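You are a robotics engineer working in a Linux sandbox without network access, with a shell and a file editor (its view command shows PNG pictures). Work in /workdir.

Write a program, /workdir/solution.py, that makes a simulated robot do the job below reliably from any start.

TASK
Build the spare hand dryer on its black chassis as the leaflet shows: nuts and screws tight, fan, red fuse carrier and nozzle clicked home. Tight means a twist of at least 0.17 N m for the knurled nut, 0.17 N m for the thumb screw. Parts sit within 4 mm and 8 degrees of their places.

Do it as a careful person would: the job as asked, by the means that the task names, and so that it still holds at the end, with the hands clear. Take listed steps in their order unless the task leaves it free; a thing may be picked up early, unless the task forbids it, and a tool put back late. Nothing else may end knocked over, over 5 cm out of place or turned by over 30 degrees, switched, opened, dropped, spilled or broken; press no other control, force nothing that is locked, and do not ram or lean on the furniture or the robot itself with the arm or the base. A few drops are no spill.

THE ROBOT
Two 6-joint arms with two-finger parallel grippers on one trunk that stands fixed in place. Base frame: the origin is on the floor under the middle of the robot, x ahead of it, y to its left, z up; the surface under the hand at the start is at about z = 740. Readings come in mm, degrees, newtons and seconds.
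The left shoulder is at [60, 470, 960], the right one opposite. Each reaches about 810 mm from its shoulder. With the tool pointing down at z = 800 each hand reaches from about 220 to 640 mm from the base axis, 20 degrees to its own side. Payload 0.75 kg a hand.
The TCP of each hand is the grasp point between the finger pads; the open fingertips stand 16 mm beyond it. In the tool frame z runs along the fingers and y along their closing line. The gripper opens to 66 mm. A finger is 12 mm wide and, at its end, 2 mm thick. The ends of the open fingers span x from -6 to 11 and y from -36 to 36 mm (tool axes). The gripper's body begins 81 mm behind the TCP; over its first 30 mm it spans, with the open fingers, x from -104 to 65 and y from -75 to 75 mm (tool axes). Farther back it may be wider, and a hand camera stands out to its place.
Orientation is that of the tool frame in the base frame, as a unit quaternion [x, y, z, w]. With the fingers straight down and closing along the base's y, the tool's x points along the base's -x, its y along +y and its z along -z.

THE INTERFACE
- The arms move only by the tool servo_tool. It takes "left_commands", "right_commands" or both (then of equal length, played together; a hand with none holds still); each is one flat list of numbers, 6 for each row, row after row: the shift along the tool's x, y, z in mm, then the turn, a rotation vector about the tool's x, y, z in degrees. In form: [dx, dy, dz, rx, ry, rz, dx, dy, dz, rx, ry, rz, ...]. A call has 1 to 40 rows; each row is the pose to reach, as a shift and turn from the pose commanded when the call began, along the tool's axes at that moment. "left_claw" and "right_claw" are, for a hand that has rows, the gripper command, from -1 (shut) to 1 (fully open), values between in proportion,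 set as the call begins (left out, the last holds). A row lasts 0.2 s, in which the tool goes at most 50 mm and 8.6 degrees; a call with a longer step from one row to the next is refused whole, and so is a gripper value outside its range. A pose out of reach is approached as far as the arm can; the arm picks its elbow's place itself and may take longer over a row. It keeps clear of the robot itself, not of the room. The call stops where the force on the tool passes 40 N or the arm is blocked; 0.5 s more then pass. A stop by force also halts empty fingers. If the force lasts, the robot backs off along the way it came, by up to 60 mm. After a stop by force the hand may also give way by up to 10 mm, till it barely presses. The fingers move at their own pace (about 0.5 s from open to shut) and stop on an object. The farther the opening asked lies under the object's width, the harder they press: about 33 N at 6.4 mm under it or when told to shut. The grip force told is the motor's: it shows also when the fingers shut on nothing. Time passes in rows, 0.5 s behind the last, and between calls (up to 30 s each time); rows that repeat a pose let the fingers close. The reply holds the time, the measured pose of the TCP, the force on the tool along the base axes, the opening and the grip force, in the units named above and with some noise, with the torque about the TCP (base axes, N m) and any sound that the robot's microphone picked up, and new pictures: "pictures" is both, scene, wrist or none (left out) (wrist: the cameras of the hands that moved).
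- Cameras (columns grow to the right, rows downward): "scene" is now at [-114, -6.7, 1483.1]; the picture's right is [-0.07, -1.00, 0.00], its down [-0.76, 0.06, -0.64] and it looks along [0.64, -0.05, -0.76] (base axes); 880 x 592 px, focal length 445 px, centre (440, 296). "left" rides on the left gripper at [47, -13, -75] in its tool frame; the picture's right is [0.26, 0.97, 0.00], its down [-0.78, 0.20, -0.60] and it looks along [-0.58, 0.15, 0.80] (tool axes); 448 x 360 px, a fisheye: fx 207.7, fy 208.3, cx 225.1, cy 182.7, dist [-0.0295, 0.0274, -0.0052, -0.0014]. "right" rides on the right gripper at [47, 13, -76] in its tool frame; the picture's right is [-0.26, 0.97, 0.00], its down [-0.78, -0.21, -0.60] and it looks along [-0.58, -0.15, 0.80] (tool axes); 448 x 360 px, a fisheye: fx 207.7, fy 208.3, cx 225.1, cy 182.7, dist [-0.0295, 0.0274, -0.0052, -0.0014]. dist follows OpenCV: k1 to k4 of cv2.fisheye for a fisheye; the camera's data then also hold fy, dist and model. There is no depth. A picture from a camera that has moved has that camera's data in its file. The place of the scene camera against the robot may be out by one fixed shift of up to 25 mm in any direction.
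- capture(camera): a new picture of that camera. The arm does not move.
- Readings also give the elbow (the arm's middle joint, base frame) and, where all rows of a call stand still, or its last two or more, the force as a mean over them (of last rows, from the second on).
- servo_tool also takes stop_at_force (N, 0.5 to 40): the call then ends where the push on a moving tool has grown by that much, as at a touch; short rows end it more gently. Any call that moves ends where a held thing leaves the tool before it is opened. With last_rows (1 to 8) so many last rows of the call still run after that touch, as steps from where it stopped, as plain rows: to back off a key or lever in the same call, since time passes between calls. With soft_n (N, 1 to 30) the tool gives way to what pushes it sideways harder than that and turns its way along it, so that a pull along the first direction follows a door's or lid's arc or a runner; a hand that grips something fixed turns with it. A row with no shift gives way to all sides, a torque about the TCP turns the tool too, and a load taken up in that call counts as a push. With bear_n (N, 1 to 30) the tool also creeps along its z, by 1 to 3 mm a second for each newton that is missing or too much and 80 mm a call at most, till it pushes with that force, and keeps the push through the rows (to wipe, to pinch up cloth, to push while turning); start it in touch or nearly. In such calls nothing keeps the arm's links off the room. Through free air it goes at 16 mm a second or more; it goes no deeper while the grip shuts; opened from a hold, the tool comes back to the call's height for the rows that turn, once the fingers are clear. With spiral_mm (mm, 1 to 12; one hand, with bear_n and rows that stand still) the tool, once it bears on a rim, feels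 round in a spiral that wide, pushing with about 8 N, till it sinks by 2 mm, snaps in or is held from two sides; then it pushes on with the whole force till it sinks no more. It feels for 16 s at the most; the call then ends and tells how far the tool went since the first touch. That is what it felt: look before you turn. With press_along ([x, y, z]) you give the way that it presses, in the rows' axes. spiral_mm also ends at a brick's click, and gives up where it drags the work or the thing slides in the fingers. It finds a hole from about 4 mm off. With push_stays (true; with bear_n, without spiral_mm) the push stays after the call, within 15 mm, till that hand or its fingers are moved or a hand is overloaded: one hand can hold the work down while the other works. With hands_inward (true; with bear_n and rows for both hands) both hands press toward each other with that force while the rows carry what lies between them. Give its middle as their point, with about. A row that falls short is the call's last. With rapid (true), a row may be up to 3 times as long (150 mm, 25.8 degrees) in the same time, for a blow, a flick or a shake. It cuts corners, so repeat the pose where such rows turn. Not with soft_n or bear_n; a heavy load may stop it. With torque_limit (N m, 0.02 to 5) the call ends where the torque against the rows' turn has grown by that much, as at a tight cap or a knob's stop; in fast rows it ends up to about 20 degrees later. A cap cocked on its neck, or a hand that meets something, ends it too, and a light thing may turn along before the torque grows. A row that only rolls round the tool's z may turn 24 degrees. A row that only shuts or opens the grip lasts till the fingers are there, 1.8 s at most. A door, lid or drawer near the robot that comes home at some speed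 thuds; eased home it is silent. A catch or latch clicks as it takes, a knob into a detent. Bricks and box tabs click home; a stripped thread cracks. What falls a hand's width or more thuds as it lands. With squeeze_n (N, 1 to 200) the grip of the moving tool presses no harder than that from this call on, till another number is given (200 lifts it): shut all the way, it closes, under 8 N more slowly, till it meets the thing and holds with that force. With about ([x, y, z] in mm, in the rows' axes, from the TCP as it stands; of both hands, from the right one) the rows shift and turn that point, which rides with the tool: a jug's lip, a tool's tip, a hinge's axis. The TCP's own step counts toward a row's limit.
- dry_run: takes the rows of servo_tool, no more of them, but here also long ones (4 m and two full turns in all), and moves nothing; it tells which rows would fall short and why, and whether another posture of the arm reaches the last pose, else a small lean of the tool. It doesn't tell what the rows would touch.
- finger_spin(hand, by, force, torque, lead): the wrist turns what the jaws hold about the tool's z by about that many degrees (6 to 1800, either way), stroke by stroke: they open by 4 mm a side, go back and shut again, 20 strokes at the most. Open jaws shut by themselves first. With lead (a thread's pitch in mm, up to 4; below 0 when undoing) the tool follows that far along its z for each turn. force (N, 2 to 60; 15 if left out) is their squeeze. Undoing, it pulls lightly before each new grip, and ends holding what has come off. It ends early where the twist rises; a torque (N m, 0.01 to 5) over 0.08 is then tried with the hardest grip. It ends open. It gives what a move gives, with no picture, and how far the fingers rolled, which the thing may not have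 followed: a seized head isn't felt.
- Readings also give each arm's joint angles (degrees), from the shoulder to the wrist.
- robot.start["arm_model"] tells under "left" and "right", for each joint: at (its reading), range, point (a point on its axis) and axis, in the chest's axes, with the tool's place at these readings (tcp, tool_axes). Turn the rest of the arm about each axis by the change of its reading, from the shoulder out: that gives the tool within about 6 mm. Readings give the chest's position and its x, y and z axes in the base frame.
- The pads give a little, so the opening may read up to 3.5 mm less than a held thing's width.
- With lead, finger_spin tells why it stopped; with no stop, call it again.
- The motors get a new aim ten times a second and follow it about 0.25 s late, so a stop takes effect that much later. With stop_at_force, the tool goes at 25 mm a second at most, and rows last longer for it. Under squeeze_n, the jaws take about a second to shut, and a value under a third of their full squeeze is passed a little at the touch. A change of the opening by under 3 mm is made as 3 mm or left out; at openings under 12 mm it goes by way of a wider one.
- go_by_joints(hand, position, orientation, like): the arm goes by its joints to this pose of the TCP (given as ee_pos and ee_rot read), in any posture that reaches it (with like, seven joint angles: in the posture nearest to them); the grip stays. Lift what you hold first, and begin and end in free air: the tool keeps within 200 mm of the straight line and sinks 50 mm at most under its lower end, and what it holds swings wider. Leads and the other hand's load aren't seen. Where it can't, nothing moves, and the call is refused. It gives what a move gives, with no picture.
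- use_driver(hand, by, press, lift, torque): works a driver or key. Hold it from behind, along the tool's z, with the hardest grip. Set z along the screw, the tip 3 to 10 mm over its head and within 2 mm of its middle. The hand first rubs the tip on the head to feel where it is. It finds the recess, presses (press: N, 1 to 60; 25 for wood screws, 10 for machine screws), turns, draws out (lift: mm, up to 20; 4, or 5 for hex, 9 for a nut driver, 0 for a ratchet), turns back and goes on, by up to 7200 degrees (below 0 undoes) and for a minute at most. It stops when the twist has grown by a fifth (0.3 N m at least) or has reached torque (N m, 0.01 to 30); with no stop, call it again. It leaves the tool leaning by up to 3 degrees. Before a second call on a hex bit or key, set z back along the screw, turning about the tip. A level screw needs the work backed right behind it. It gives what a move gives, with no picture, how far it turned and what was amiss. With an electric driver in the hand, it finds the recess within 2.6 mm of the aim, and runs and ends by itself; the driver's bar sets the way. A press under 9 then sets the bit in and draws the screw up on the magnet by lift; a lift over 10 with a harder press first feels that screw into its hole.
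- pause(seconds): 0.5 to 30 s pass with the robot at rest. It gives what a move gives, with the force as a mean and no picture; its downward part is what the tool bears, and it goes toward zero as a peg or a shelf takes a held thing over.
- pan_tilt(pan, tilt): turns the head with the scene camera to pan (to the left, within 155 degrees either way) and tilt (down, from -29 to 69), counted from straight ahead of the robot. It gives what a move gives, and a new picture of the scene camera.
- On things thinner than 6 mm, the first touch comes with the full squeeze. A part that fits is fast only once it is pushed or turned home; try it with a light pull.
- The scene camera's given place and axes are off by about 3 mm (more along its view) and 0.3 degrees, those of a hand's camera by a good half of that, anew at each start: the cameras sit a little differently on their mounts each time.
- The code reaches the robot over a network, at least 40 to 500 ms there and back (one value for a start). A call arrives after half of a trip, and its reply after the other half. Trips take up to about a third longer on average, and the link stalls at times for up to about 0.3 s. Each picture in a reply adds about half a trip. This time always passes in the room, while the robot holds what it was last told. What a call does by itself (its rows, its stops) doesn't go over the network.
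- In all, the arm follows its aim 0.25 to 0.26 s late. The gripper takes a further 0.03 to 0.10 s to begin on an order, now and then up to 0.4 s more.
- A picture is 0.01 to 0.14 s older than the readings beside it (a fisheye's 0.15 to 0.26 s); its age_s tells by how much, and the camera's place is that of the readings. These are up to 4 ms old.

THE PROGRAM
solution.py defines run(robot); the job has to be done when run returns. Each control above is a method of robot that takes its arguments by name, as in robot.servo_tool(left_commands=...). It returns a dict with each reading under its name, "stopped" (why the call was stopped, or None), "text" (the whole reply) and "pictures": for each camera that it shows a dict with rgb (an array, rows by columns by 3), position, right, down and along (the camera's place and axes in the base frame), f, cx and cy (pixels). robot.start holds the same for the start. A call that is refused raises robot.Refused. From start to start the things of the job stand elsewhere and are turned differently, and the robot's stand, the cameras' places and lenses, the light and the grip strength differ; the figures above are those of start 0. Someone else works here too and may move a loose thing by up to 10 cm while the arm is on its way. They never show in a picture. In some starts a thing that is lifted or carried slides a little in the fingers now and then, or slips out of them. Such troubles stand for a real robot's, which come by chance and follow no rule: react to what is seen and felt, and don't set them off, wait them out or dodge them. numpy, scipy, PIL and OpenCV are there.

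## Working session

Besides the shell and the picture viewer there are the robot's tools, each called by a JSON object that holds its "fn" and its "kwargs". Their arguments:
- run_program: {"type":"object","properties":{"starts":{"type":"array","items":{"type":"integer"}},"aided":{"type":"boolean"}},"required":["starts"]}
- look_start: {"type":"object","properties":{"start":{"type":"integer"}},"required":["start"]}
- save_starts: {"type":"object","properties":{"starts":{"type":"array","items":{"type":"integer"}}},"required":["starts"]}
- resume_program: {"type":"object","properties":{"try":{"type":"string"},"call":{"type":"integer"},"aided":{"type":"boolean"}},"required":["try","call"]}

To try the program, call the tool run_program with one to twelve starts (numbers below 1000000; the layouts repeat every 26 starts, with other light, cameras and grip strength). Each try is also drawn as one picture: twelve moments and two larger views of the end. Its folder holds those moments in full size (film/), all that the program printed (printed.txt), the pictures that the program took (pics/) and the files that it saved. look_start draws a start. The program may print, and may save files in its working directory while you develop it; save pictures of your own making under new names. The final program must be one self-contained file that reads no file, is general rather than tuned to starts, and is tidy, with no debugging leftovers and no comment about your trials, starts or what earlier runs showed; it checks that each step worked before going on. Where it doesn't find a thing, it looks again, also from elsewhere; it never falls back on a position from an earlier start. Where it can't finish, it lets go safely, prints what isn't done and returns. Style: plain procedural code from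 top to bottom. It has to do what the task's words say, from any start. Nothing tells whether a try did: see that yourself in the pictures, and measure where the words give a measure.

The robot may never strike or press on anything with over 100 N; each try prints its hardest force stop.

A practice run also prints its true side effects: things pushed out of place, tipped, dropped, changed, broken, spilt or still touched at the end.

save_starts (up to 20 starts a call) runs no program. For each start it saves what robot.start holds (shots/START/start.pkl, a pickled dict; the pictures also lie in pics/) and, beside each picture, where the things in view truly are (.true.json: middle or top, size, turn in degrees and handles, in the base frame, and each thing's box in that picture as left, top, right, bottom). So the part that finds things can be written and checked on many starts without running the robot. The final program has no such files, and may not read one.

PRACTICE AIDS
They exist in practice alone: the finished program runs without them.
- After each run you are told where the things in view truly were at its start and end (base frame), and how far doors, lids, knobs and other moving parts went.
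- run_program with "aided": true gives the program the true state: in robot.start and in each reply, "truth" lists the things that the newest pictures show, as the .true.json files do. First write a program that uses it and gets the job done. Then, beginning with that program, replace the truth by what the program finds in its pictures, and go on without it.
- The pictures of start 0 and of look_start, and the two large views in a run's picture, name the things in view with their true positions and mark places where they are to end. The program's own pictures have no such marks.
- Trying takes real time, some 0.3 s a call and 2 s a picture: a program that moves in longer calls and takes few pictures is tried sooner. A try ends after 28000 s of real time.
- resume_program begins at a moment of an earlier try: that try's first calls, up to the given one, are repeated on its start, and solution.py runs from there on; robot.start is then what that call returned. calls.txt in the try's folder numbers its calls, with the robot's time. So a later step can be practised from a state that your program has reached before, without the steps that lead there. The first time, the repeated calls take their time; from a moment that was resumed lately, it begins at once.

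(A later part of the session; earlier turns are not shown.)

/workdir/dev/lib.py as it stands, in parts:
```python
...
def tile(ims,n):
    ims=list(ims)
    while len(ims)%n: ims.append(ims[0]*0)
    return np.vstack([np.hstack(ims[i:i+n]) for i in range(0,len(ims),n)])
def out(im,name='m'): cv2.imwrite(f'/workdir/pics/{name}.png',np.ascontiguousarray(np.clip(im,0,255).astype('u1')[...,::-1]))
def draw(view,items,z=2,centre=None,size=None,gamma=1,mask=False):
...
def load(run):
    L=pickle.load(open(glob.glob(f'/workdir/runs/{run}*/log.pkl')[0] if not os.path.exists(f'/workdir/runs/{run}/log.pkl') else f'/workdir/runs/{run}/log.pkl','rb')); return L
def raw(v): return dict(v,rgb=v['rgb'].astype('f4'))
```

```bash
cd /workdir; cat src/60_room.py src/70_looking.py dev/harness.py dev/lib.py dev/x3.py dev/build.sh
```

```text
# ---------------------------------------------------------------- keeping clear of things

MAP_CORNER = np.array([-450, -800])
MAP_SIZE = np.array([850, 1600])
TABLE = -9.0


def fingers(opening, pieces=(FINGER_TIP, FINGER_BLADE, FINGER_ROOT)):
    return [(piece + (0, opening / 2, 0)) * (1, side, 1) for side in (1, -1) for piece in pieces]


def surface_points(corners, spacing):
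    piece = solid(corners, 'any', spacing)
    sharp = (piece['edges'][:, 2] * piece['edges'][:, 3]).sum(1) < 0.85
    return np.vstack([corners, piece['edges'][sharp, 0], piece['skin'][:, 0]])


FINGER_POINTS = np.vstack([surface_points(FINGER_TIP, 5), surface_points(FINGER_BLADE, 8),
                           surface_points(FINGER_ROOT, 14)])
BODY_POINTS = np.vstack([surface_points(corners, 18) for corners in HAND_BODY])


def hand_points(opening):
    return np.vstack(fingers(opening, [FINGER_POINTS]) + [BODY_POINTS])


def things(skip=None):
    """The shape and the pose of all that stands on the board."""
    placed = [(part['kind']['form'], part['pose']) for part in PARTS if part is not skip and part['pose'] is not None]
    return [(CHASSIS, EYE)] + placed


def blockers(skip=None):
    return [hull for form, pose in things(skip) for hull in placed_hulls(form, pose)]


def relief(margin, skip=None):
    """The height of everything over the table, a mm a cell, widened by a margin."""
    heights = np.full(MAP_SIZE[::-1], TABLE if STATE['surveyed'] else 125, np.float32)
    bodies = [apply(pose, corners) for form, pose in things(skip) + [(BOARD, EYE), (LEAFLET, EYE)]
              for corners in form['solids']]
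    for corners in sorted(bodies, key=lambda corners: corners[:, 2].max()):
        top = float(max(corners[:, 2].max(), heights[0, 0]))
        outline = cv2.convexHull((corners[:, :2] - MAP_CORNER).round().astype(np.int32))
        cv2.fillConvexPoly(heights, outline, top)
        cv2.polylines(heights, [outline], True, top, max(1, int(2 * margin)))
    return heights


def headroom(heights, poses, points):
    """For each pose, by how much the nearest of the points stays above the relief."""
    rooms = []
    for batch in np.array_split(poses.astype(np.float32), len(poses) // 300 + 1):
        placed = apply(batch, points.astype(np.float32))
        cells = np.clip(placed[..., :2] + (0.5 - MAP_CORNER).astype(np.float32), 0, MAP_SIZE - 1).astype(np.int32)
        rooms.append((placed[..., 2] - heights[cells[..., 1], cells[..., 0]]).min(1, initial=1e3))
    return np.concatenate(rooms)


def load_points(arm):
    """Points over the hand and over what it holds."""
    points = hand_points(reading(arm, 'opening'))
    if arm['held'] is None:
        return points
    return np.vstack([points, apply(arm['hold'], arm['held']['kind']['points'])])


def raised(q, height):
    """The joints with the wrist so much higher, and drawn in if it must be."""
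    bends = np.radians([q[1], q[1] + q[2]])
    out, up = np.cos(bends) @ (UPPER_ARM, FOREARM), height - np.sin(bends) @ (UPPER_ARM, FOREARM)
    return np.r_[q[0], shoulder_and_elbow(min(out, np.sqrt(594 ** 2 - up ** 2)), up), q[3:]]


def travel(arm, goal, **options):
    """Goes to the goal joints over the lowest arch that clears everything."""
    start, heights, points = joints(arm), relief(14, arm['held']), load_points(arm)
    best = None
    for rise, drop in sorted(grid(*[[0, 30, 70, 120, 190, 270]] * 2), key=sum):
        corners = [start, raised(start, rise), raised(goal, drop), goal]
        path = np.vstack([np.linspace(a, b, int(abs(a - b).max() / 2) + 2) for a, b in zip(corners, corners[1:])])
        rooms = headroom(heights, tool_pose(arm, path), points)
        room = rooms.min() - min(rooms[0], rooms[-1], 25)
        if best is None or room > best[0] + 1:
            best = room, path
        if room > -1:
            break
    reply = glide(arm, best[1], 40 if arm['held'] is None else 30, **options)
    if reply['stopped']:
        raise Trouble('the arm was stopped on its way: ' + reply['stopped'])


def parking_joints(arm):
    return np.array([8 * arm['side'], -97, 100, 0, 87, 0])


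def use(arm):
    """Parks the other arm, to give this one (or the scene camera) the whole table."""
    for other in ARMS.values():
        if other is not arm and abs(joints(other) - parking_joints(other)).max() > 5:
            travel(other, parking_joints(other))


# ---------------------------------------------------------------- taking pictures, and tuning the arms by them

# Standard deviations: of the tuning before any picture, and of what it leaves open in each picture.
TUNING_SPREAD = np.r_[[2.5] * 6, 25, 25, 10, 0.2, 0.2, 0.5, [0.4] * 3, [0.2] * 3]
JITTER = np.array([0.5, 0.5, 0.5, 0.12, 0.12, 0.12])


def hand_camera(arm, q, tuning):
    return tool_pose(arm, q, tuning) @ arm['mount'] @ twist(tuning[12:])


def camera_slopes(arm, q, tuning):
    """The hand camera's nudge for a unit of each tuning value."""
    pose = hand_camera(arm, q, tuning)
    return np.array([gap(pose, hand_camera(arm, q, tuning + step)) for step in 0.01 * np.eye(18)]).T * 100


def lever(point):
    """Turns a nudge about the point into the same motion about the world's origin."""
    return np.block([[np.eye(3), np.radians(np.cross(np.eye(3), point))], [np.zeros((3, 3)), np.eye(3)]])


def retune(arm):
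    """Finds the tuning that best explains where the chassis was seen from."""
    for _ in range(3):
        normal, pull = np.diag(TUNING_SPREAD ** -2.0), -arm['tuning'] / TUNING_SPREAD ** 2
        for q, seen, weight in arm['sightings']:
            slopes, miss = camera_slopes(arm, q, arm['tuning']), gap(hand_camera(arm, q, arm['tuning']), seen)
            normal, pull = normal + slopes.T @ weight @ slopes, pull + slopes.T @ weight @ miss
        arm['tuning'] = arm['tuning'] + np.linalg.solve(normal, pull)
    arm['doubt'] = inv(normal)


def snap(arm):
    """A view from a hand's camera, placed by the arm's joints."""
    picture = stay(arm, pictures='wrist')['pictures'][arm['name']]
    q = joints(arm)
    view = make_view(picture, hand_camera(arm, q, arm['tuning']))
    view.update(hand=arm['name'], q=q, tool=tool_pose(arm, q))
    blank_out(view, dict(solids=fingers(reading(arm, 'opening'))), view['tool'])
    balance(view, blockers())
    return view


def anchor(arm, view, form=CHASSIS, pose=EYE, hulls=(), learn=False):
    """Corrects a view's pose by a thing whose pose is known; False if it shows too little of it."""
    slopes = camera_slopes(arm, view['q'], arm['tuning'])
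    carry = lever(view['pose'][:3, 3] - pose[:3, 3])
    spread = carry @ (slopes @ arm['doubt'] @ slopes.T + np.diag(JITTER ** 2) * (1 if learn else 4)) @ carry.T
    reach = 3 * np.sqrt(spread.diagonal()[:2].max())
    guess = pose
    if reach > 8:
        turns = [nudge(pose, np.r_[0, 0, z, 0, 0, yaw]) for z in (-15, 0, 15) for yaw in (-6, -3, 0, 3, 6)]
        guess = slide(form, turns, [view], min(reach, 60), max(2, min(reach, 60) / 15), hulls)[0][1]
    radii = (8, 6, 5, 4, 3, 3, 2, 2) if reach > 8 else (5, 4, 3, 2, 2)
    seen, information, matched, length = fit(form, guess, [view], spread, radii, hulls, pose)
    view['anchored'] = matched, length, gap(pose, seen)
    if matched < 150 or matched < 0.35 * length:
        return False
    mend = pose @ inv(seen)
    view['pose'], view['tool'] = mend @ view['pose'], mend @ view['tool']
    if learn:
        covariance = inv(carry.T @ information @ carry + 1e-6 * np.eye(6)) + np.diag(JITTER ** 2)
        arm['sightings'].append((view['q'], view['pose'], inv(covariance)))
        retune(arm)
    return True


def viewpoints(arm, target, distances, lift=12, room=25):
    """Joints from which the camera sees the target, lift degrees above the picture's middle,
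    and the directions from the target to the camera."""
    around = np.arange(0, 360, 24)
    eyes = products(shift(*target), turn('z', around), turn('y', [8, 22, 36, 50]), turn('z', around),
                    shift(z=np.array(distances)), turn('x', 180))
    poses = eyes @ inv(arm['mount'] @ turn('x', lift))
    q = solve(arm, poses)
    good = np.nonzero((leeway(q) > 3) & (poses[:, 2, 2] < -0.4))[0]
    good = good[headroom(relief(room), poses[good], hand_points(WIDEST)[::3]) > room]
    return q[good], eyes[good, :3, 3]


def look(target, distance, others=(), steep=0.6, lift=12, arms=None):
    """A view of the target by the hand that has one most easily, from above and from another
    side than the other views."""
    best = None
    for arm in arms or ARMS.values():
        q, eyes = viewpoints(arm, target, distance * np.array([1, 1.25, 1.6]), lift, 18)
        costs = (steep * angle_between(eyes - target, (0, 0, 1)) + 60 * norm(eyes - target, axis=1) / distance
                 + 0.06 * abs(q - joints(arm)).sum(1))
        for view in others:
            costs += 1.5 * np.maximum(45 - angle_between(eyes - target, view['pose'][:3, 3] - target), 0)
        if len(q) and (best is None or costs.min() < best[0]):
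            best = costs.min(), arm, q[costs.argmin()]
    if best is None:
        raise Trouble('no hand can see the place')
    _, arm, q = best
    use(arm)
    travel(arm, q)
    return snap(arm)


def find_mount(arm):
    """Mends the camera's place on the hand by the look of the open fingertips."""
    picture = stay(arm, pictures='wrist')['pictures'][arm['name']]
    view, opening = make_view(picture, arm['mount']), reading(arm, 'opening')
    view['clear'][:] = 0
    for tip in project(view, np.array([(5, opening / 2, 12), (5, -opening / 2, 12)])):
        cv2.circle(view['clear'], tuple(tip.astype(int)), 42, 1, -1)
    form = shape(*[solid(corners, 'black', 2) for corners in fingers(opening, [FINGER_TIP])])
    guess = slide(form, [EYE], [view], 6, 1)[0][1]
    pose, _, matched, length = fit(form, guess, [view], [2, 2, 2, 0.05, 0.05, 0.05], (5, 4, 3, 2, 2, 2), (), EYE)
    if matched > 0.5 * length:
        arm['mount'] = inv(pose) @ arm['mount']
    return matched > 0.5 * length


def calibrate(arm):
    """Looks at the chassis from postures as unlike as can be, till the arm's errors are known."""
    use(arm)
    retune(arm)
    for _ in range(4):
        if find_mount(arm):
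            break
        travel(arm, joints(arm) + (-6 * arm['side'], 0, 0, 0, 0, 25))
    options, eyes = viewpoints(arm, (-10, 0, DECK), [250, 310], lift=28, room=20)
    if len(options) < 12:
        raise Trouble('the chassis is out of the %s hand\'s sight' % arm['name'])
    novelty = 100 - angle_between(eyes, (0, 0, 1)) - 0.2 * abs(options[:, 3:] - joints(arm)[3:]).sum(1)
    for count in range(12):
        q = options[novelty.argmax()]
        distance = norm((options - q) * (2, 1.5, 1, 0.7, 1, 0.35), axis=1)
        novelty = np.minimum(novelty, distance) if count else distance
        travel(arm, q)
        anchor(arm, snap(arm), learn=True)
        if len(arm['sightings']) >= 7:
            return
    raise Trouble('the %s hand\'s camera does not make out the chassis' % arm['name'])


def scene_view():
    use(None)
    picture = call('capture', camera='scene')['pictures']['scene']
    return make_view(picture, inv(STATE['origin']) @ camera_pose(picture))


def find_chassis():
    """Sets the world's origin where the scene camera sees the chassis."""
    for pan, tilt in [(-4, 48), (12, 52), (-20, 44)]:
        call('pan_tilt', pan=pan, tilt=tilt)
        view = scene_view()
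        view['white'] = np.percentile(view['rgb'], 90, axis=(0, 1))
        guesses = [shift(x, y) for x, y in grid([-120, 0, 120], [-240, -120, 0, 120, 240])]
        for _, guess in slide(CHASSIS, guesses, [view], 60, 4)[:3]:
            pose, _, matched, length = fit(CHASSIS, guess, [view], [20, 20, 5, 0.3, 0.3, 1])
            STATE['dbg'] = view, pose, matched, length
            if matched > 0.4 * length:
                STATE['origin'] = STATE['origin'] @ shift(*pose[:3, 3])
                return
    raise Trouble('the chassis is not to be seen')


def wake(robot):
    STATE.update(robot=robot, reading=robot.start, origin=shift(520, 0, 749), surveyed=False)
    for name in ('left', 'right'):
        ARMS[name] = make_arm(name, robot.start)
    for arm in ARMS.values():
        pose = forward(arm, parking_joints(arm))
        glide(arm, parking_joints(arm)[None])
        call('go_by_joints', hand=arm['name'], position=pose[:3, 3].tolist(),
             orientation=Rotation.from_matrix(pose[:3, :3]).as_quat().tolist())
        arm['command'] = parking_joints(arm)


# ---- development harness
import pickle, time, traceback, sys, os
np.set_printoptions(precision=2, suppress=True, linewidth=170)
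LOG = []
_call = call
def call(control, **kw):
    t = time.time()
    r = _call(control, **kw)
    LOG.append((control, kw, {k: v for k, v in r.items() if k != 'pictures'}, time.time() - t))
    if r.get('stopped'): print('#%d stopped: %s' % (len(LOG) + BASE[0], r['stopped']))
    return r
BASE = [0]
VIEWS = []
def keep(view, **extra):
    VIEWS.append(dict({k: v for k, v in view.items() if k not in ('tone', 'grain', 'hues', 'rgb', 'clear')}, rgb=view['rgb'].astype('u1'),
                      clear=np.packbits(view['clear'] > .5), call=len(LOG) + BASE[0], truth=LOG[-1][2].get('truth'), **extra))
def finish(**extra):
    pickle.dump(dict(log=LOG, views=VIEWS, arms=ARMS, origin=STATE['origin'], **extra), open('log.pkl', 'wb'))
import glob,pickle,json,time,sys,os
for _f in sorted(glob.glob('/workdir/src/*.py')): exec(compile(open(_f).read(),_f,'exec'))
np.set_printoptions(precision=2, suppress=True, linewidth=170)
def tile(ims,n):
    ims=list(ims)
    while len(ims)%n: ims.append(ims[0]*0)
    return np.vstack([np.hstack(ims[i:i+n]) for i in range(0,len(ims),n)])
def out(im,name='m'): cv2.imwrite(f'/workdir/pics/{name}.png',np.ascontiguousarray(np.clip(im,0,255).astype('u1')[...,::-1]))
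def draw(view,items,z=2,centre=None,size=None,gamma=1,mask=False):
    im=255*(view['rgb']/255)**gamma
    if mask: im=im*(0.6+0.4*view['clear'][...,None])+(1-view['clear'][...,None])*np.array([0,0,60])
    o=np.zeros(2)
    if centre is not None:
        o=np.round(project(view,np.array(centre,float))-np.array(size)/z/2); w,h=size
    else: h,w=int(im.shape[0]*z),int(im.shape[1]*z)
    M=np.array([[z,0,-o[0]*z+(z-1)/2],[0,z,-o[1]*z+(z-1)/2]],float)
    im=np.clip(cv2.warpAffine(im.astype('f4'),M,(w,h),flags=cv2.INTER_CUBIC),0,255).astype('u1').copy()
    for k,(form,pose) in enumerate(items):
        U=seen_edges(form,pose,view)[1]
        for u in (U-o)*z+(z-1)/2:
            if abs(u).max()<1e4: cv2.circle(im,(int(round(u[0])),int(round(u[1]))),0 if z<3 else 1,[(255,0,0),(0,255,0),(0,255,255),(255,0,255)][k%4],-1)
    return im
def ortho(view,z,x0,x1,y0,y1,res):
    P=grid(np.arange(x1,x0,-res),np.arange(y1,y0,-res),[z]).reshape(len(np.arange(x1,x0,-res)),-1,3)
    return sample(view['rgb'],project(view,P))
def readtool(r,h):
    T=shift(*r[h+'_ee_pos']); T[:3,:3]=Rotation.from_quat(r[h+'_ee_rot']).as_matrix(); return T
def bundle(make,par,groups,sig=2.0,rounds=(5,4,3,2,2,2),fixed=(),quiet=False):
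    """groups: dict(views,pose,spread,arg,blockers). make(par,arg)->form"""
    keys=[k for k in par if k not in fixed]; par=dict(par); p0=dict(par)
    for g in groups: g.setdefault('exp',g['pose'])
    for R in rounds:
        cache={}
        A=np.eye(len(keys))/sig**2; b=np.array([p0[k]-par[k] for k in keys])/sig**2; ms=[]
        for g in groups:
            a=g.get('arg')
            if a not in cache:
                f=make(par,a); ds=[]
                for k in keys:
                    f2=make({**par,k:par[k]+1e-4},a)
                    ds.append((f2['edges'][:,0]-f['edges'][:,0])/1e-4 if f2['edges'].shape==f['edges'].shape and abs(f2['edges'][:,0]-f['edges'][:,0]).max()<1e-3 else 0*f['edges'][:,0])
                from scipy.spatial import cKDTree
                cache[a]=f,np.array(ds),cKDTree(f['edges'][:,0])
            f,ds,tree=cache[a]; bl=g.get('blockers',())
            g['pose'],_,m,t=fit(f,g['pose'],g['views'],g['spread'],(R,R,max(2,R-1)),bl,g['exp']); T=g['pose']; g['m']=m/max(t,1); ms.append(g['m'])
            rows=[]
            for v in g['views']:
                P,U,J,N,ln,sg=seen_edges(f,T,v,bl); off,sure=edge_offsets(v,U,N,sg,R)
                i=tree.query(apply(inv(T),P))[1]; pull=np.einsum('ni,nij->nj',N,J)
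                w=sure*np.minimum(ln,6)/3*(sample(v['clear'],U)>.99)/(1+(off/max(.6,R/3))**2)**2
                rows.append(np.c_[np.einsum('knj,nj->nk',ds[:,i],pull@T[:3,:3]),pull,np.radians(np.cross(P-T[:3,3],pull)),off]*np.sqrt(w)[:,None])
            r=np.vstack(rows); H=r.T@r; n=len(keys); pr=np.diag(1/np.square(g['spread']))
            H[n:-1,n:-1]+=pr; H[n:-1,-1]+=pr@gap(T,g['exp'])
            Q=H[:n,n:-1]@inv(H[n:-1,n:-1]); A+=H[:n,:n]-Q@H[n:-1,:n]; b+=H[:n,-1]-Q@H[n:-1,-1]
        d=np.linalg.solve(A,b); par.update({k:par[k]+x for k,x in zip(keys,d)})
    if not quiet: print({k:round(float(par[k]),2) for k in keys},'match',np.round(np.percentile(ms,[10,50,90]),2))
    return par
def revive(v):
    h,w=v['rgb'].shape[:2]
    pic=dict(rgb=v['rgb'],f=v['focal'][0],fy=v['focal'][1],cx=v['centre'][0]+.5,cy=v['centre'][1]+.5)
    if v['lens'] is not None: pic.update(model='fisheye',dist=v['lens'][:-1][::-1])
    n=make_view(pic,v['pose']); n.update({k:x for k,x in v.items() if k not in('rgb','clear')}); n['clear']=np.unpackbits(v['clear'])[:h*w].reshape(h,w).astype('f4'); return n
def load(run):
    L=pickle.load(open(glob.glob(f'/workdir/runs/{run}*/log.pkl')[0] if not os.path.exists(f'/workdir/runs/{run}/log.pkl') else f'/workdir/runs/{run}/log.pkl','rb')); return L
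def raw(v): return dict(v,rgb=v['rgb'].astype('f4'))
def run(robot):
    try:
        wake(robot); find_chassis(); TR={}
        v=scene_view(); keep(v,tag='scene'); truth=LOG[-1][2]['truth']
        global anchor
        _a=anchor
        def anchor(arm,view,**k):
            ok=_a(arm,view,**k); keep(view,tag='cal'); return ok
        for arm in ARMS.values(): calibrate(arm)
        for x,y in [(-130,-180),(-130,-330),(60,-330),(60,-180),(60,170),(60,300),(60,420),(-130,420),(-130,300),(-130,170)]:
            keep(look(np.array([x,y,10.]),240,steep=1.5,lift=20),tag='survey')
        for l in LOG: 
            for t in l[2].get('truth') or []:
                TR={k:u for k,u in TR.items() if not(k[0]==t['name'] and (norm(np.subtract(k[1],t['centre']))<8 or t['name'] not in('motor mount','knurled nut','thumb screw')))}
                TR[t['name'],tuple(t['centre'])]=t
        O=np.array([t['centre'] for t in TR.values() if t['name']=='grey work board'][0])+(35,0,-2)
        todo=[t for t in TR.values() if 'size' in t and t['name'] not in('grey work board','dryer chassis')]
        for t in todo:
            a,b,c=t['size']
            if t['tilt']: a=b=max(a,b,c)
            PARTS.append(dict(kind=dict(form=shape(solid(block(a,b,-9,t['foot_top_z'][1]-749),'x',50))),pose=shift(*(np.array(t['centre'])-O)[:2])@turn('z',t['yaw'])))
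        STATE['surveyed']=True
        for t in sorted(todo,key=lambda t:-t['centre'][1]):
            c=np.array(t['centre'])-O; vs=[]; big=max(t['size'])
            for k in range(3):
                vs.append(look(c,115+big*.75,vs,steep=.6 if k==0 else .1,lift=12+big/15)); keep(vs[-1],tag='close',thing=t,O=O)
    except Exception: traceback.print_exc(file=sys.stdout)
    finish(O=O)
#!/bin/bash
cd /workdir; cat src/*.py dev/harness.py "$@" > solution.py; python3 -c "import ast;ast.parse(open('solution.py').read())"
```

```bash
cd /workdir; ls pics shots | head -80; ls runs/015_start0 | head; cat runs/015_start0/printed.txt | head -20; python3 - <<'E'
import json
d=json.load(open('/workdir/start0/pics/000_scene.true.json')) if __import__('os').path.exists('/workdir/start0/pics/000_scene.true.json') else None
print(d)
E
ls start0/pics shots/0/* | head -30
```

```text
pics:
m.png
m2.png
m3.png

shots:
0
1
10
11
12
13
14
15
16
17
18
19
2
20
21
22
23
24
25
26
27
3
4
5
52
6
7
8
9
calls.txt
film
film.png
log.pkl
pics
printed.txt
solution.py
None
shots/0/start.pkl

shots/0/pics:
000_left.json
000_left.png
000_left.true.json
000_right.json
000_right.png
000_right.true.json
000_scene.json
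000_scene.png
000_scene.true.json

start0/pics:
000_left.json
000_left.png
000_right.json
000_right.png
000_scene.json
000_scene.png
```

View /workdir/start0/pics/000_scene.png

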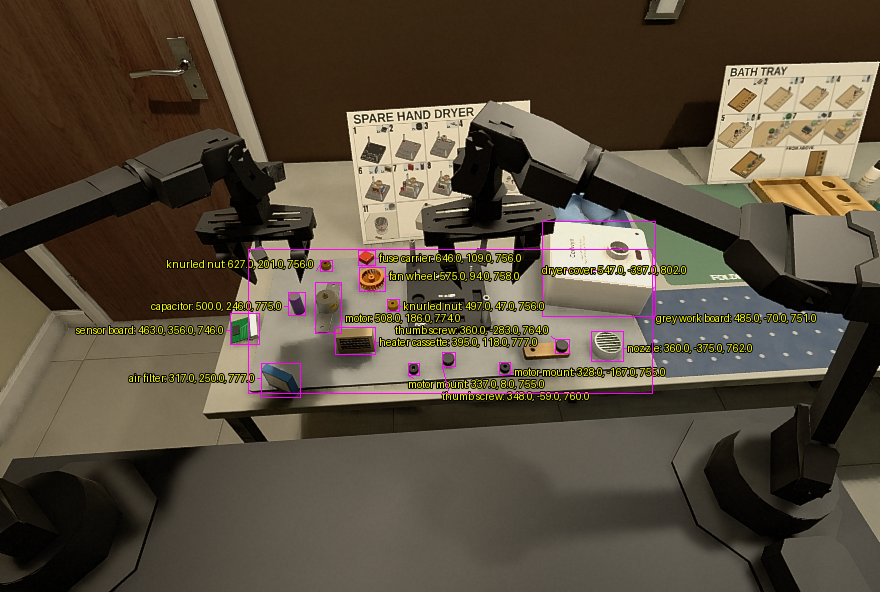

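```bash
cd /workdir; cat > dev/show.py <<'E'
exec(open('/workdir/dev/lib.py').read())
RUNS=['015_start0','016_start4','016_start8','016_start16','016_start23','016_start3']
def closes(name,runs=RUNS):
    o=[]
    for r in runs:
        L=load(r); vs=[v for v in L['views'] if v['tag']=='close' and v['thing']['name']==name]
        for i in range(0,len(vs)-2,3): o.append((r,vs[i:i+3]))
    return o
if __name__=='__main__' and len(sys.argv)>1:
    name=sys.argv[1]; z=float(sys.argv[2]); n=int(sys.argv[3]); s=int(sys.argv[4]) if len(sys.argv)>4 else 0
    ims=[]
    for r,vs in closes(name)[s:s+n]:
        print(r,vs[0]['thing'])
        for v in vs: ims.append(draw(raw(v),[],z,np.array(v['thing']['centre'])-v['O'],(400,330),.8))
    out(tile(ims,3))
E
python3 dev/show.py "motor" 2.2 3; python3 - <<'E'
import json
for t in json.load(open('/workdir/shots/0/pics/000_scene.true.json')): print(t)
E
```

```text
015_start0 {'name': 'motor', 'centre': [508.0, 186.0, 774.0], 'size': [140.0, 44.0, 50.0], 'yaw': -6.0, 'tilt': 0, 'foot_top_z': [749.0, 799.0]}
016_start4 {'name': 'motor', 'centre': [644.0, 375.0, 774.0], 'size': [140.0, 44.0, 50.0], 'yaw': 94.0, 'tilt': 0, 'foot_top_z': [749.0, 799.0]}
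016_start8 {'name': 'motor', 'centre': [450.0, 9.0, 774.0], 'size': [140.0, 44.0, 50.0], 'yaw': -111.0, 'tilt': 0, 'foot_top_z': [749.0, 799.0]}
time_s
things
```

View /workdir/pics/m.png

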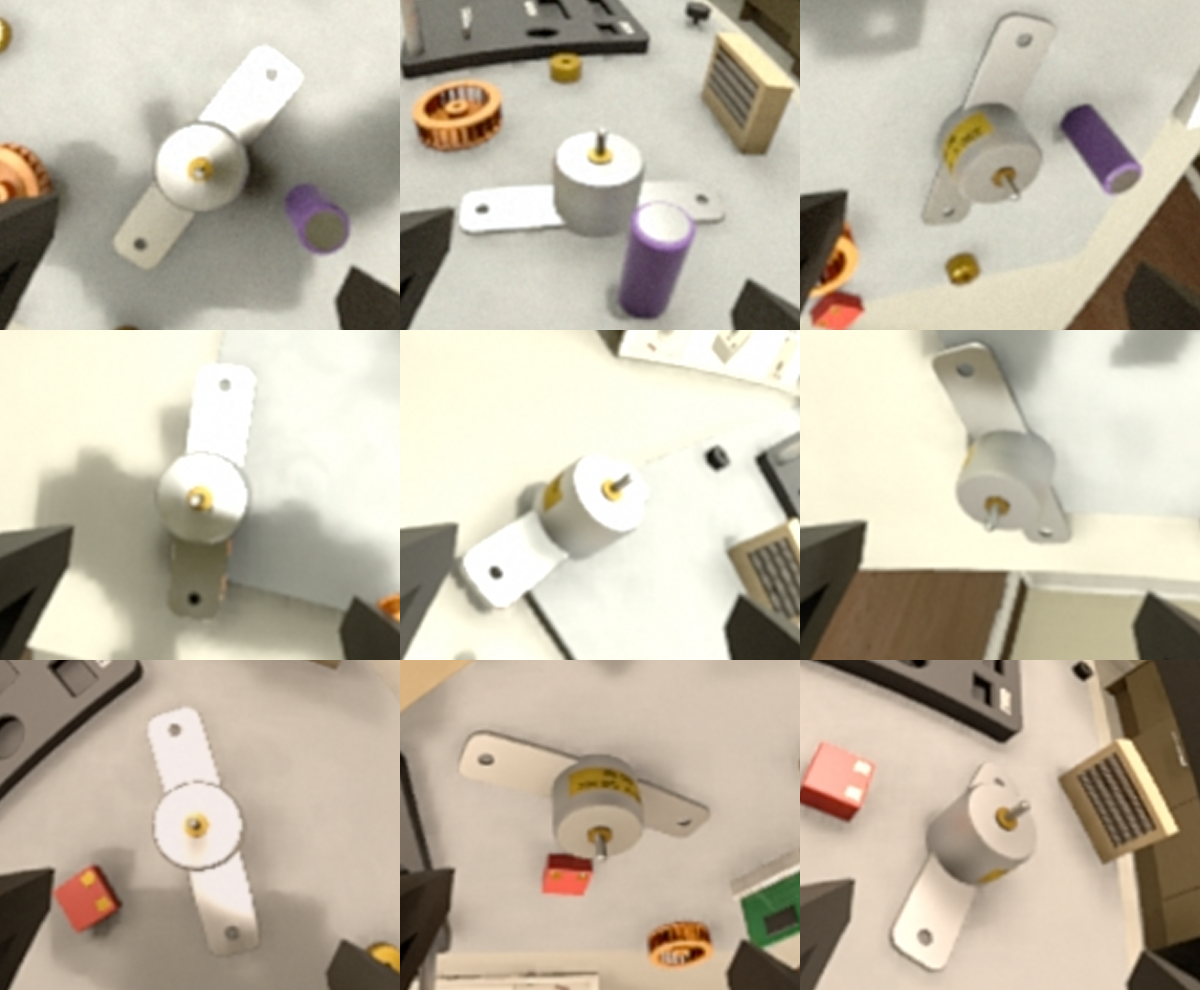

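```bash
cd /workdir; cat > dev/show2.py <<'E'
exec(open('/workdir/dev/show.py').read().split("if __name__")[0])
ims=[]
for name,z,idx in eval(sys.argv[1]):
    C=closes(name)
    for i in idx:
        if i>=len(C): continue
        r,vs=C[i]; t=vs[0]['thing']; print(r,name,t['centre'],t['size'],t['yaw'],t['tilt'],t['foot_top_z'])
        for v in vs: ims.append(draw(raw(v),[],z,np.array(t['centre'])-v['O'],(230,230),.8))
out(tile(ims,6))
E
python3 dev/show2.py "[('fan wheel',2.3,range(4)),('nozzle',2.3,range(4))]"
```

```text
015_start0 fan wheel [575.0, 94.0, 758.0] [56.0, 56.0, 19.0] 167.0 0 [749.0, 768.0]
016_start4 fan wheel [519.0, 426.0, 757.0] [56.0, 56.0, 19.0] 141.0 17 [737.0, 778.0]
016_start8 fan wheel [623.0, 108.0, 758.0] [56.0, 56.0, 19.0] 165.0 0 [749.0, 768.0]
016_start16 fan wheel [287.0, -132.0, 758.0] [56.0, 56.0, 19.0] -29.0 0 [749.0, 768.0]
015_start0 nozzle [360.0, -375.0, 762.0] [54.0, 54.0, 26.0] -90.0 0 [749.0, 775.0]
016_start4 nozzle [345.0, -296.0, 762.0] [54.0, 54.0, 26.0] 87.0 0 [749.0, 775.0]
016_start8 nozzle [366.0, -453.0, 762.0] [54.0, 54.0, 26.0] 27.0 0 [749.0, 775.0]
016_start16 nozzle [310.0, -425.0, 762.0] [54.0, 54.0, 26.0] -90.0 0 [749.0, 775.0]
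```

View /workdir/pics/m.png

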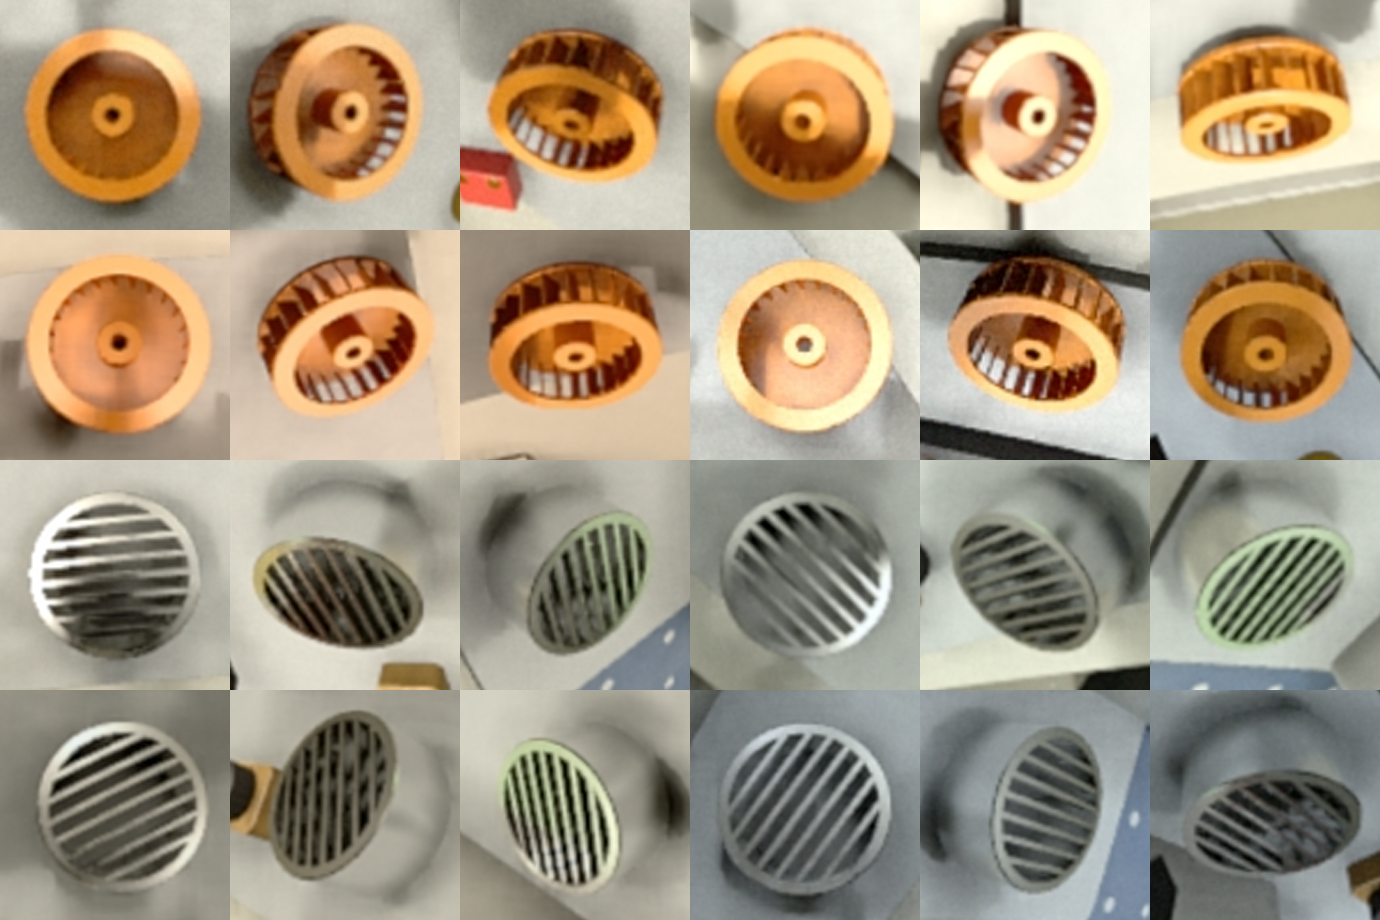

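```bash
cd /workdir; python3 dev/show2.py "[('knurled nut',4.5,range(10))]"; cp pics/m.png pics/m2.png;  python3 dev/show2.py "[('thumb screw',4,range(10))]"
```

```text
015_start0 knurled nut [627.0, 201.0, 756.0] [23.0, 23.0, 14.0] -52.0 0 [749.0, 763.0]
015_start0 knurled nut [497.0, 47.0, 756.0] [23.0, 23.0, 14.0] -100.0 0 [749.0, 763.0]
016_start4 knurled nut [329.0, 232.0, 756.0] [23.0, 23.0, 14.0] 104.0 0 [749.0, 763.0]
016_start4 knurled nut [306.0, 59.0, 752.0] [23.0, 23.0, 14.0] 163.0 31 [738.0, 765.0]
016_start8 knurled nut [594.0, 235.0, 751.0] [23.0, 23.0, 14.0] -180.0 90 [737.0, 765.0]
016_start8 knurled nut [410.0, 123.0, 756.0] [23.0, 23.0, 14.0] -135.0 0 [749.0, 763.0]
016_start16 knurled nut [385.0, 223.0, 756.0] [23.0, 23.0, 14.0] 132.0 0 [749.0, 763.0]
016_start16 knurled nut [312.0, -59.0, 756.0] [23.0, 23.0, 14.0] -95.0 0 [749.0, 763.0]
016_start23 knurled nut [454.0, 327.0, 753.0] [23.0, 23.0, 14.0] -8.0 39 [739.0, 766.0]
016_start23 knurled nut [330.0, 297.0, 756.0] [23.0, 23.0, 14.0] -63.0 0 [749.0, 763.0]
015_start0 thumb screw [348.0, -59.0, 760.0] [24.0, 24.0, 23.0] -27.0 0 [749.0, 772.0]
015_start0 thumb screw [360.0, -283.0, 764.0] [24.0, 24.0, 23.0] 90.0 0 [753.0, 776.0]
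016_start4 thumb screw [392.0, -35.0, 760.0] [24.0, 24.0, 23.0] 89.0 0 [749.0, 772.0]
016_start4 thumb screw [369.0, -219.0, 761.0] [24.0, 24.0, 23.0] -180.0 90 [747.0, 775.0]
016_start8 thumb screw [513.0, -286.0, 760.0] [24.0, 24.0, 23.0] 144.0 0 [749.0, 772.0]
016_start8 thumb screw [360.0, -383.0, 764.0] [24.0, 24.0, 23.0] 90.0 0 [753.0, 776.0]
016_start16 thumb screw [327.0, -209.0, 760.0] [24.0, 24.0, 23.0] -77.0 0 [749.0, 772.0]
016_start16 thumb screw [310.0, -333.0, 764.0] [24.0, 24.0, 23.0] 90.0 0 [753.0, 776.0]
016_start23 thumb screw [395.0, -296.0, 761.0] [24.0, 24.0, 23.0] -89.0 90 [747.0, 775.0]
016_start23 thumb screw [369.0, -431.0, 760.0] [24.0, 24.0, 23.0] -91.0 0 [749.0, 772.0]
```

View /workdir/pics/m2.png

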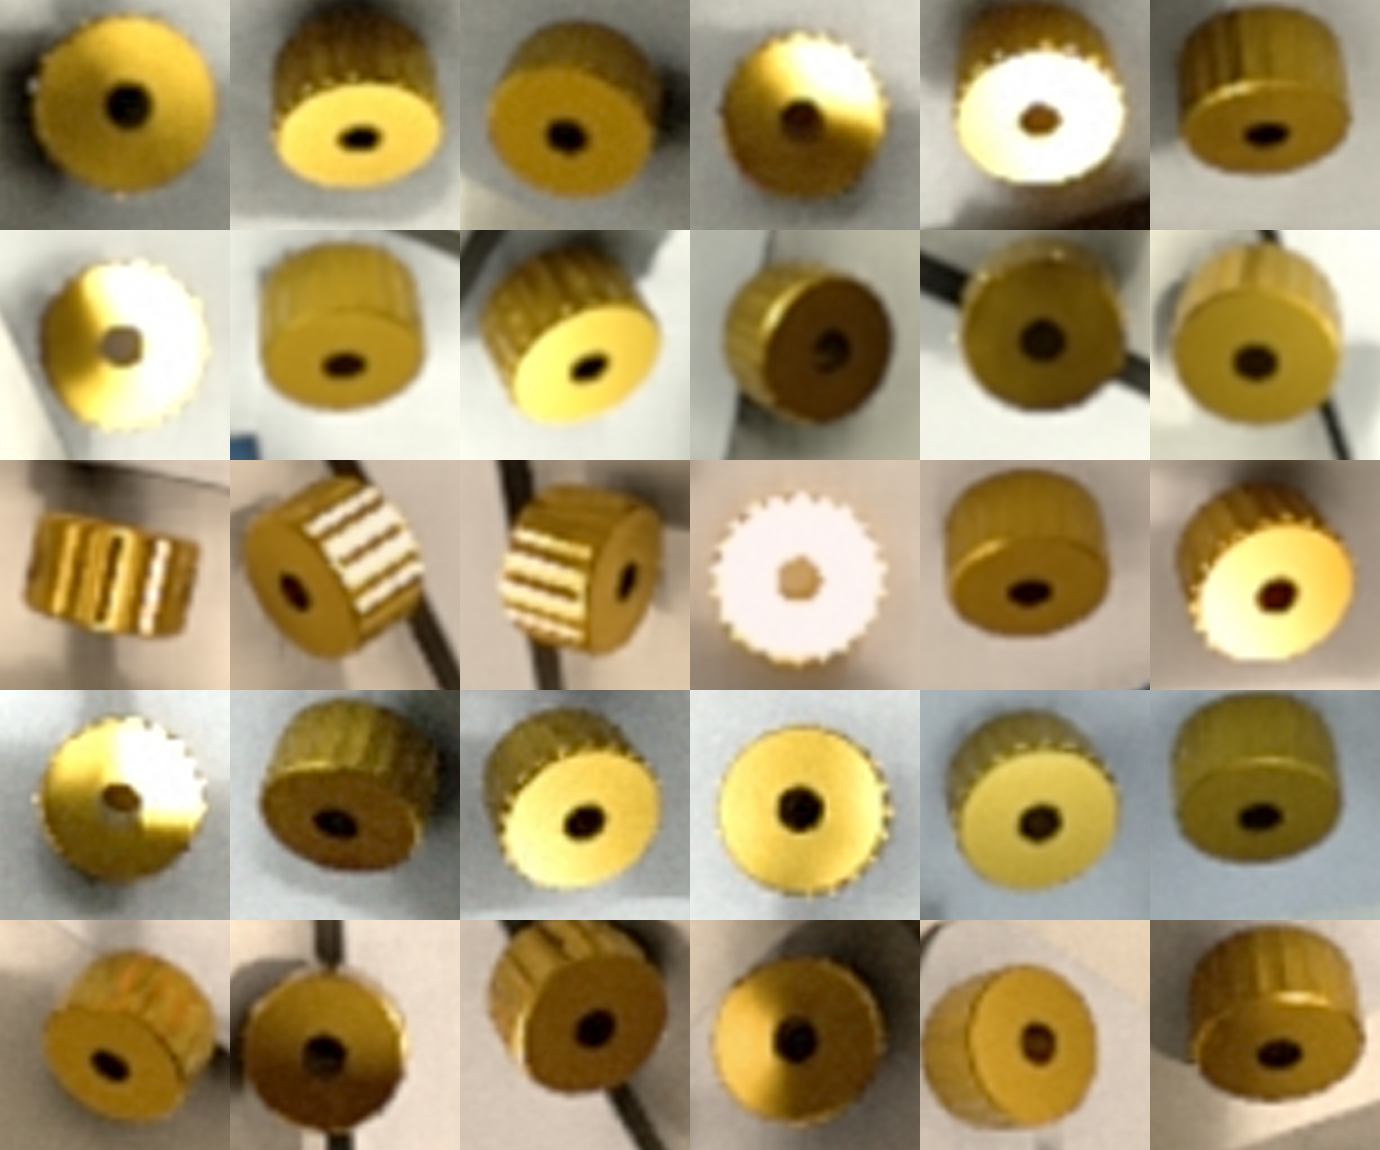

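View /workdir/pics/m.png

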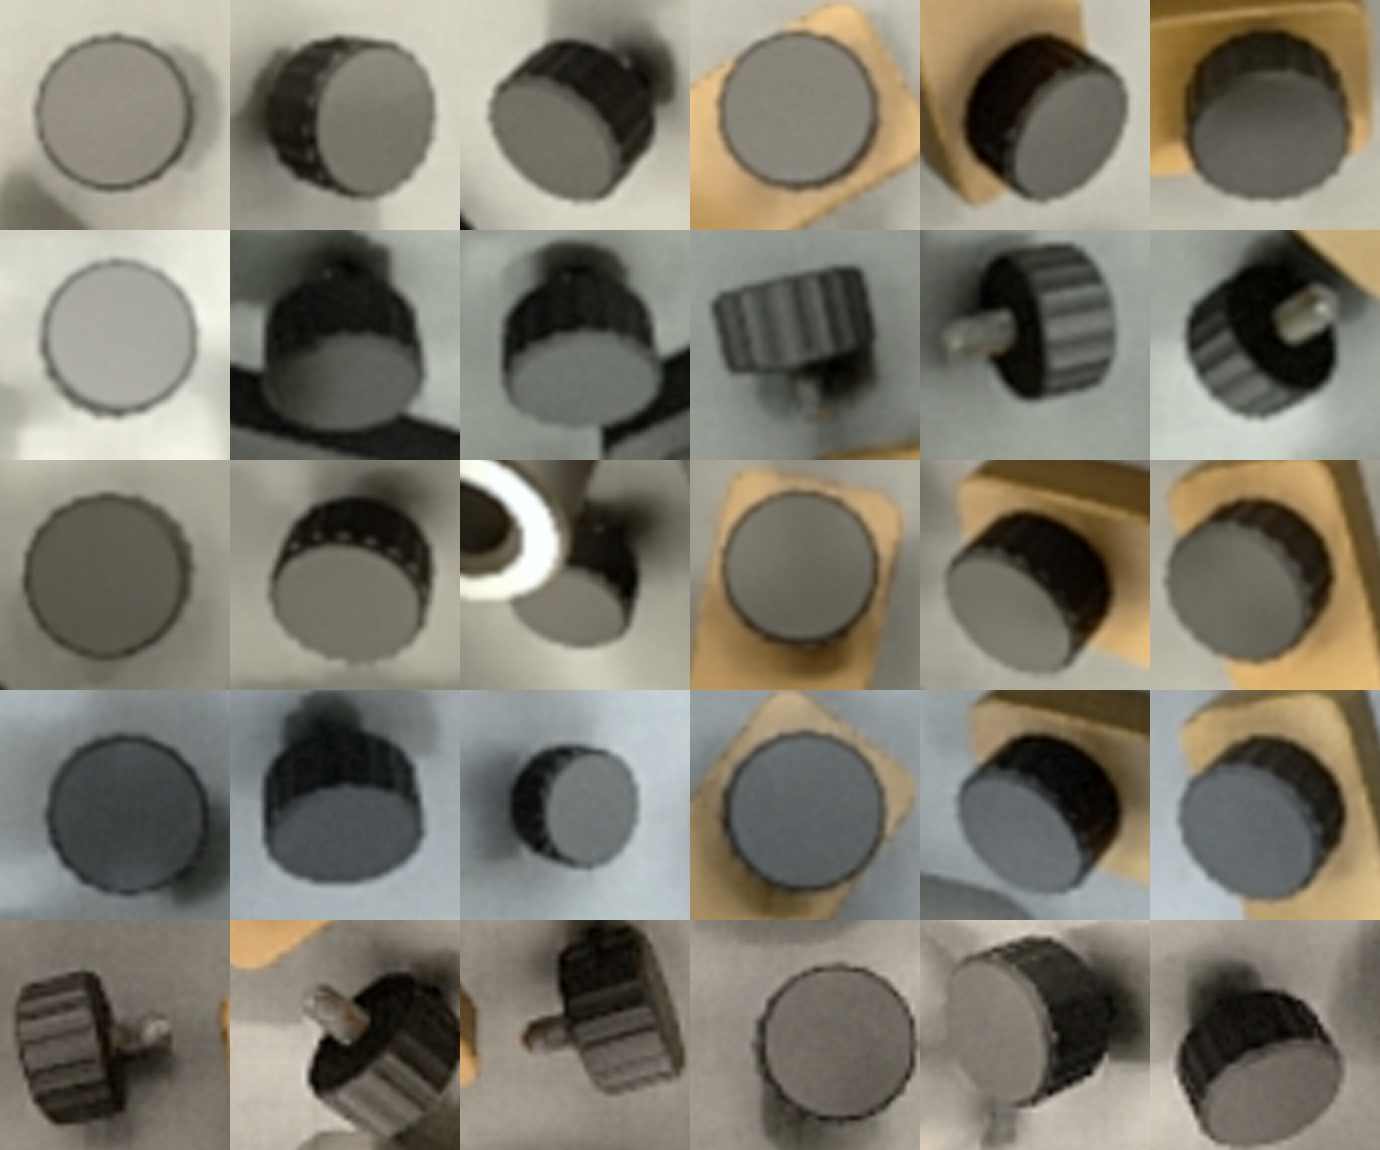

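```bash
cd /workdir; python3 dev/show2.py "[('motor mount',4.5,range(0,10,2)),('capacitor',2.5,range(5))]"; cp pics/m.png pics/m2.png;  python3 dev/show2.py "[('heater cassette',1.9,range(4)),('air filter',1.9,range(4))]"
```

```text
015_start0 motor mount [337.0, 8.0, 755.0] [20.0, 20.0, 12.0] 116.0 0 [749.0, 761.0]
016_start4 motor mount [635.0, 198.0, 755.0] [20.0, 20.0, 12.0] 107.0 0 [749.0, 761.0]
016_start8 motor mount [306.0, 149.0, 750.0] [20.0, 20.0, 12.0] -106.0 35 [738.0, 763.0]
016_start16 motor mount [295.0, 242.0, 755.0] [20.0, 20.0, 12.0] -40.0 0 [749.0, 761.0]
016_start23 motor mount [373.0, 277.0, 755.0] [20.0, 20.0, 12.0] -107.0 0 [749.0, 761.0]
015_start0 capacitor [500.0, 246.0, 775.0] [24.0, 24.0, 52.0] -152.0 0 [749.0, 801.0]
016_start4 capacitor [358.0, 463.0, 752.0] [24.0, 24.0, 52.0] 178.0 90 [736.0, 768.0]
016_start8 capacitor [365.0, 247.0, 752.0] [24.0, 24.0, 52.0] -179.0 90 [735.0, 768.0]
016_start16 capacitor [588.0, 232.0, 775.0] [24.0, 24.0, 52.0] 15.0 0 [749.0, 801.0]
016_start23 capacitor [561.0, 213.0, 775.0] [24.0, 24.0, 52.0] 112.0 0 [749.0, 801.0]
015_start0 heater cassette [395.0, 118.0, 777.0] [70.0, 20.0, 56.0] -90.0 0 [749.0, 805.0]
016_start4 heater cassette [537.0, 249.0, 777.0] [70.0, 20.0, 56.0] -4.0 0 [749.0, 805.0]
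016_start8 heater cassette [348.0, -60.0, 777.0] [70.0, 20.0, 56.0] 126.0 0 [749.0, 805.0]
016_start16 heater cassette [465.0, 312.0, 750.0] [70.0, 20.0, 56.0] -3.0 90 [740.0, 760.0]
015_start0 air filter [317.0, 250.0, 777.0] [16.0, 58.0, 56.0] -29.0 0 [749.0, 805.0]
016_start4 air filter [387.0, 216.0, 777.0] [16.0, 58.0, 56.0] 31.0 0 [749.0, 805.0]
016_start8 air filter [450.0, 194.0, 777.0] [16.0, 58.0, 56.0] 163.0 0 [749.0, 805.0]
016_start16 air filter [270.0, 23.0, 777.0] [16.0, 58.0, 56.0] -4.0 0 [749.0, 805.0]
```

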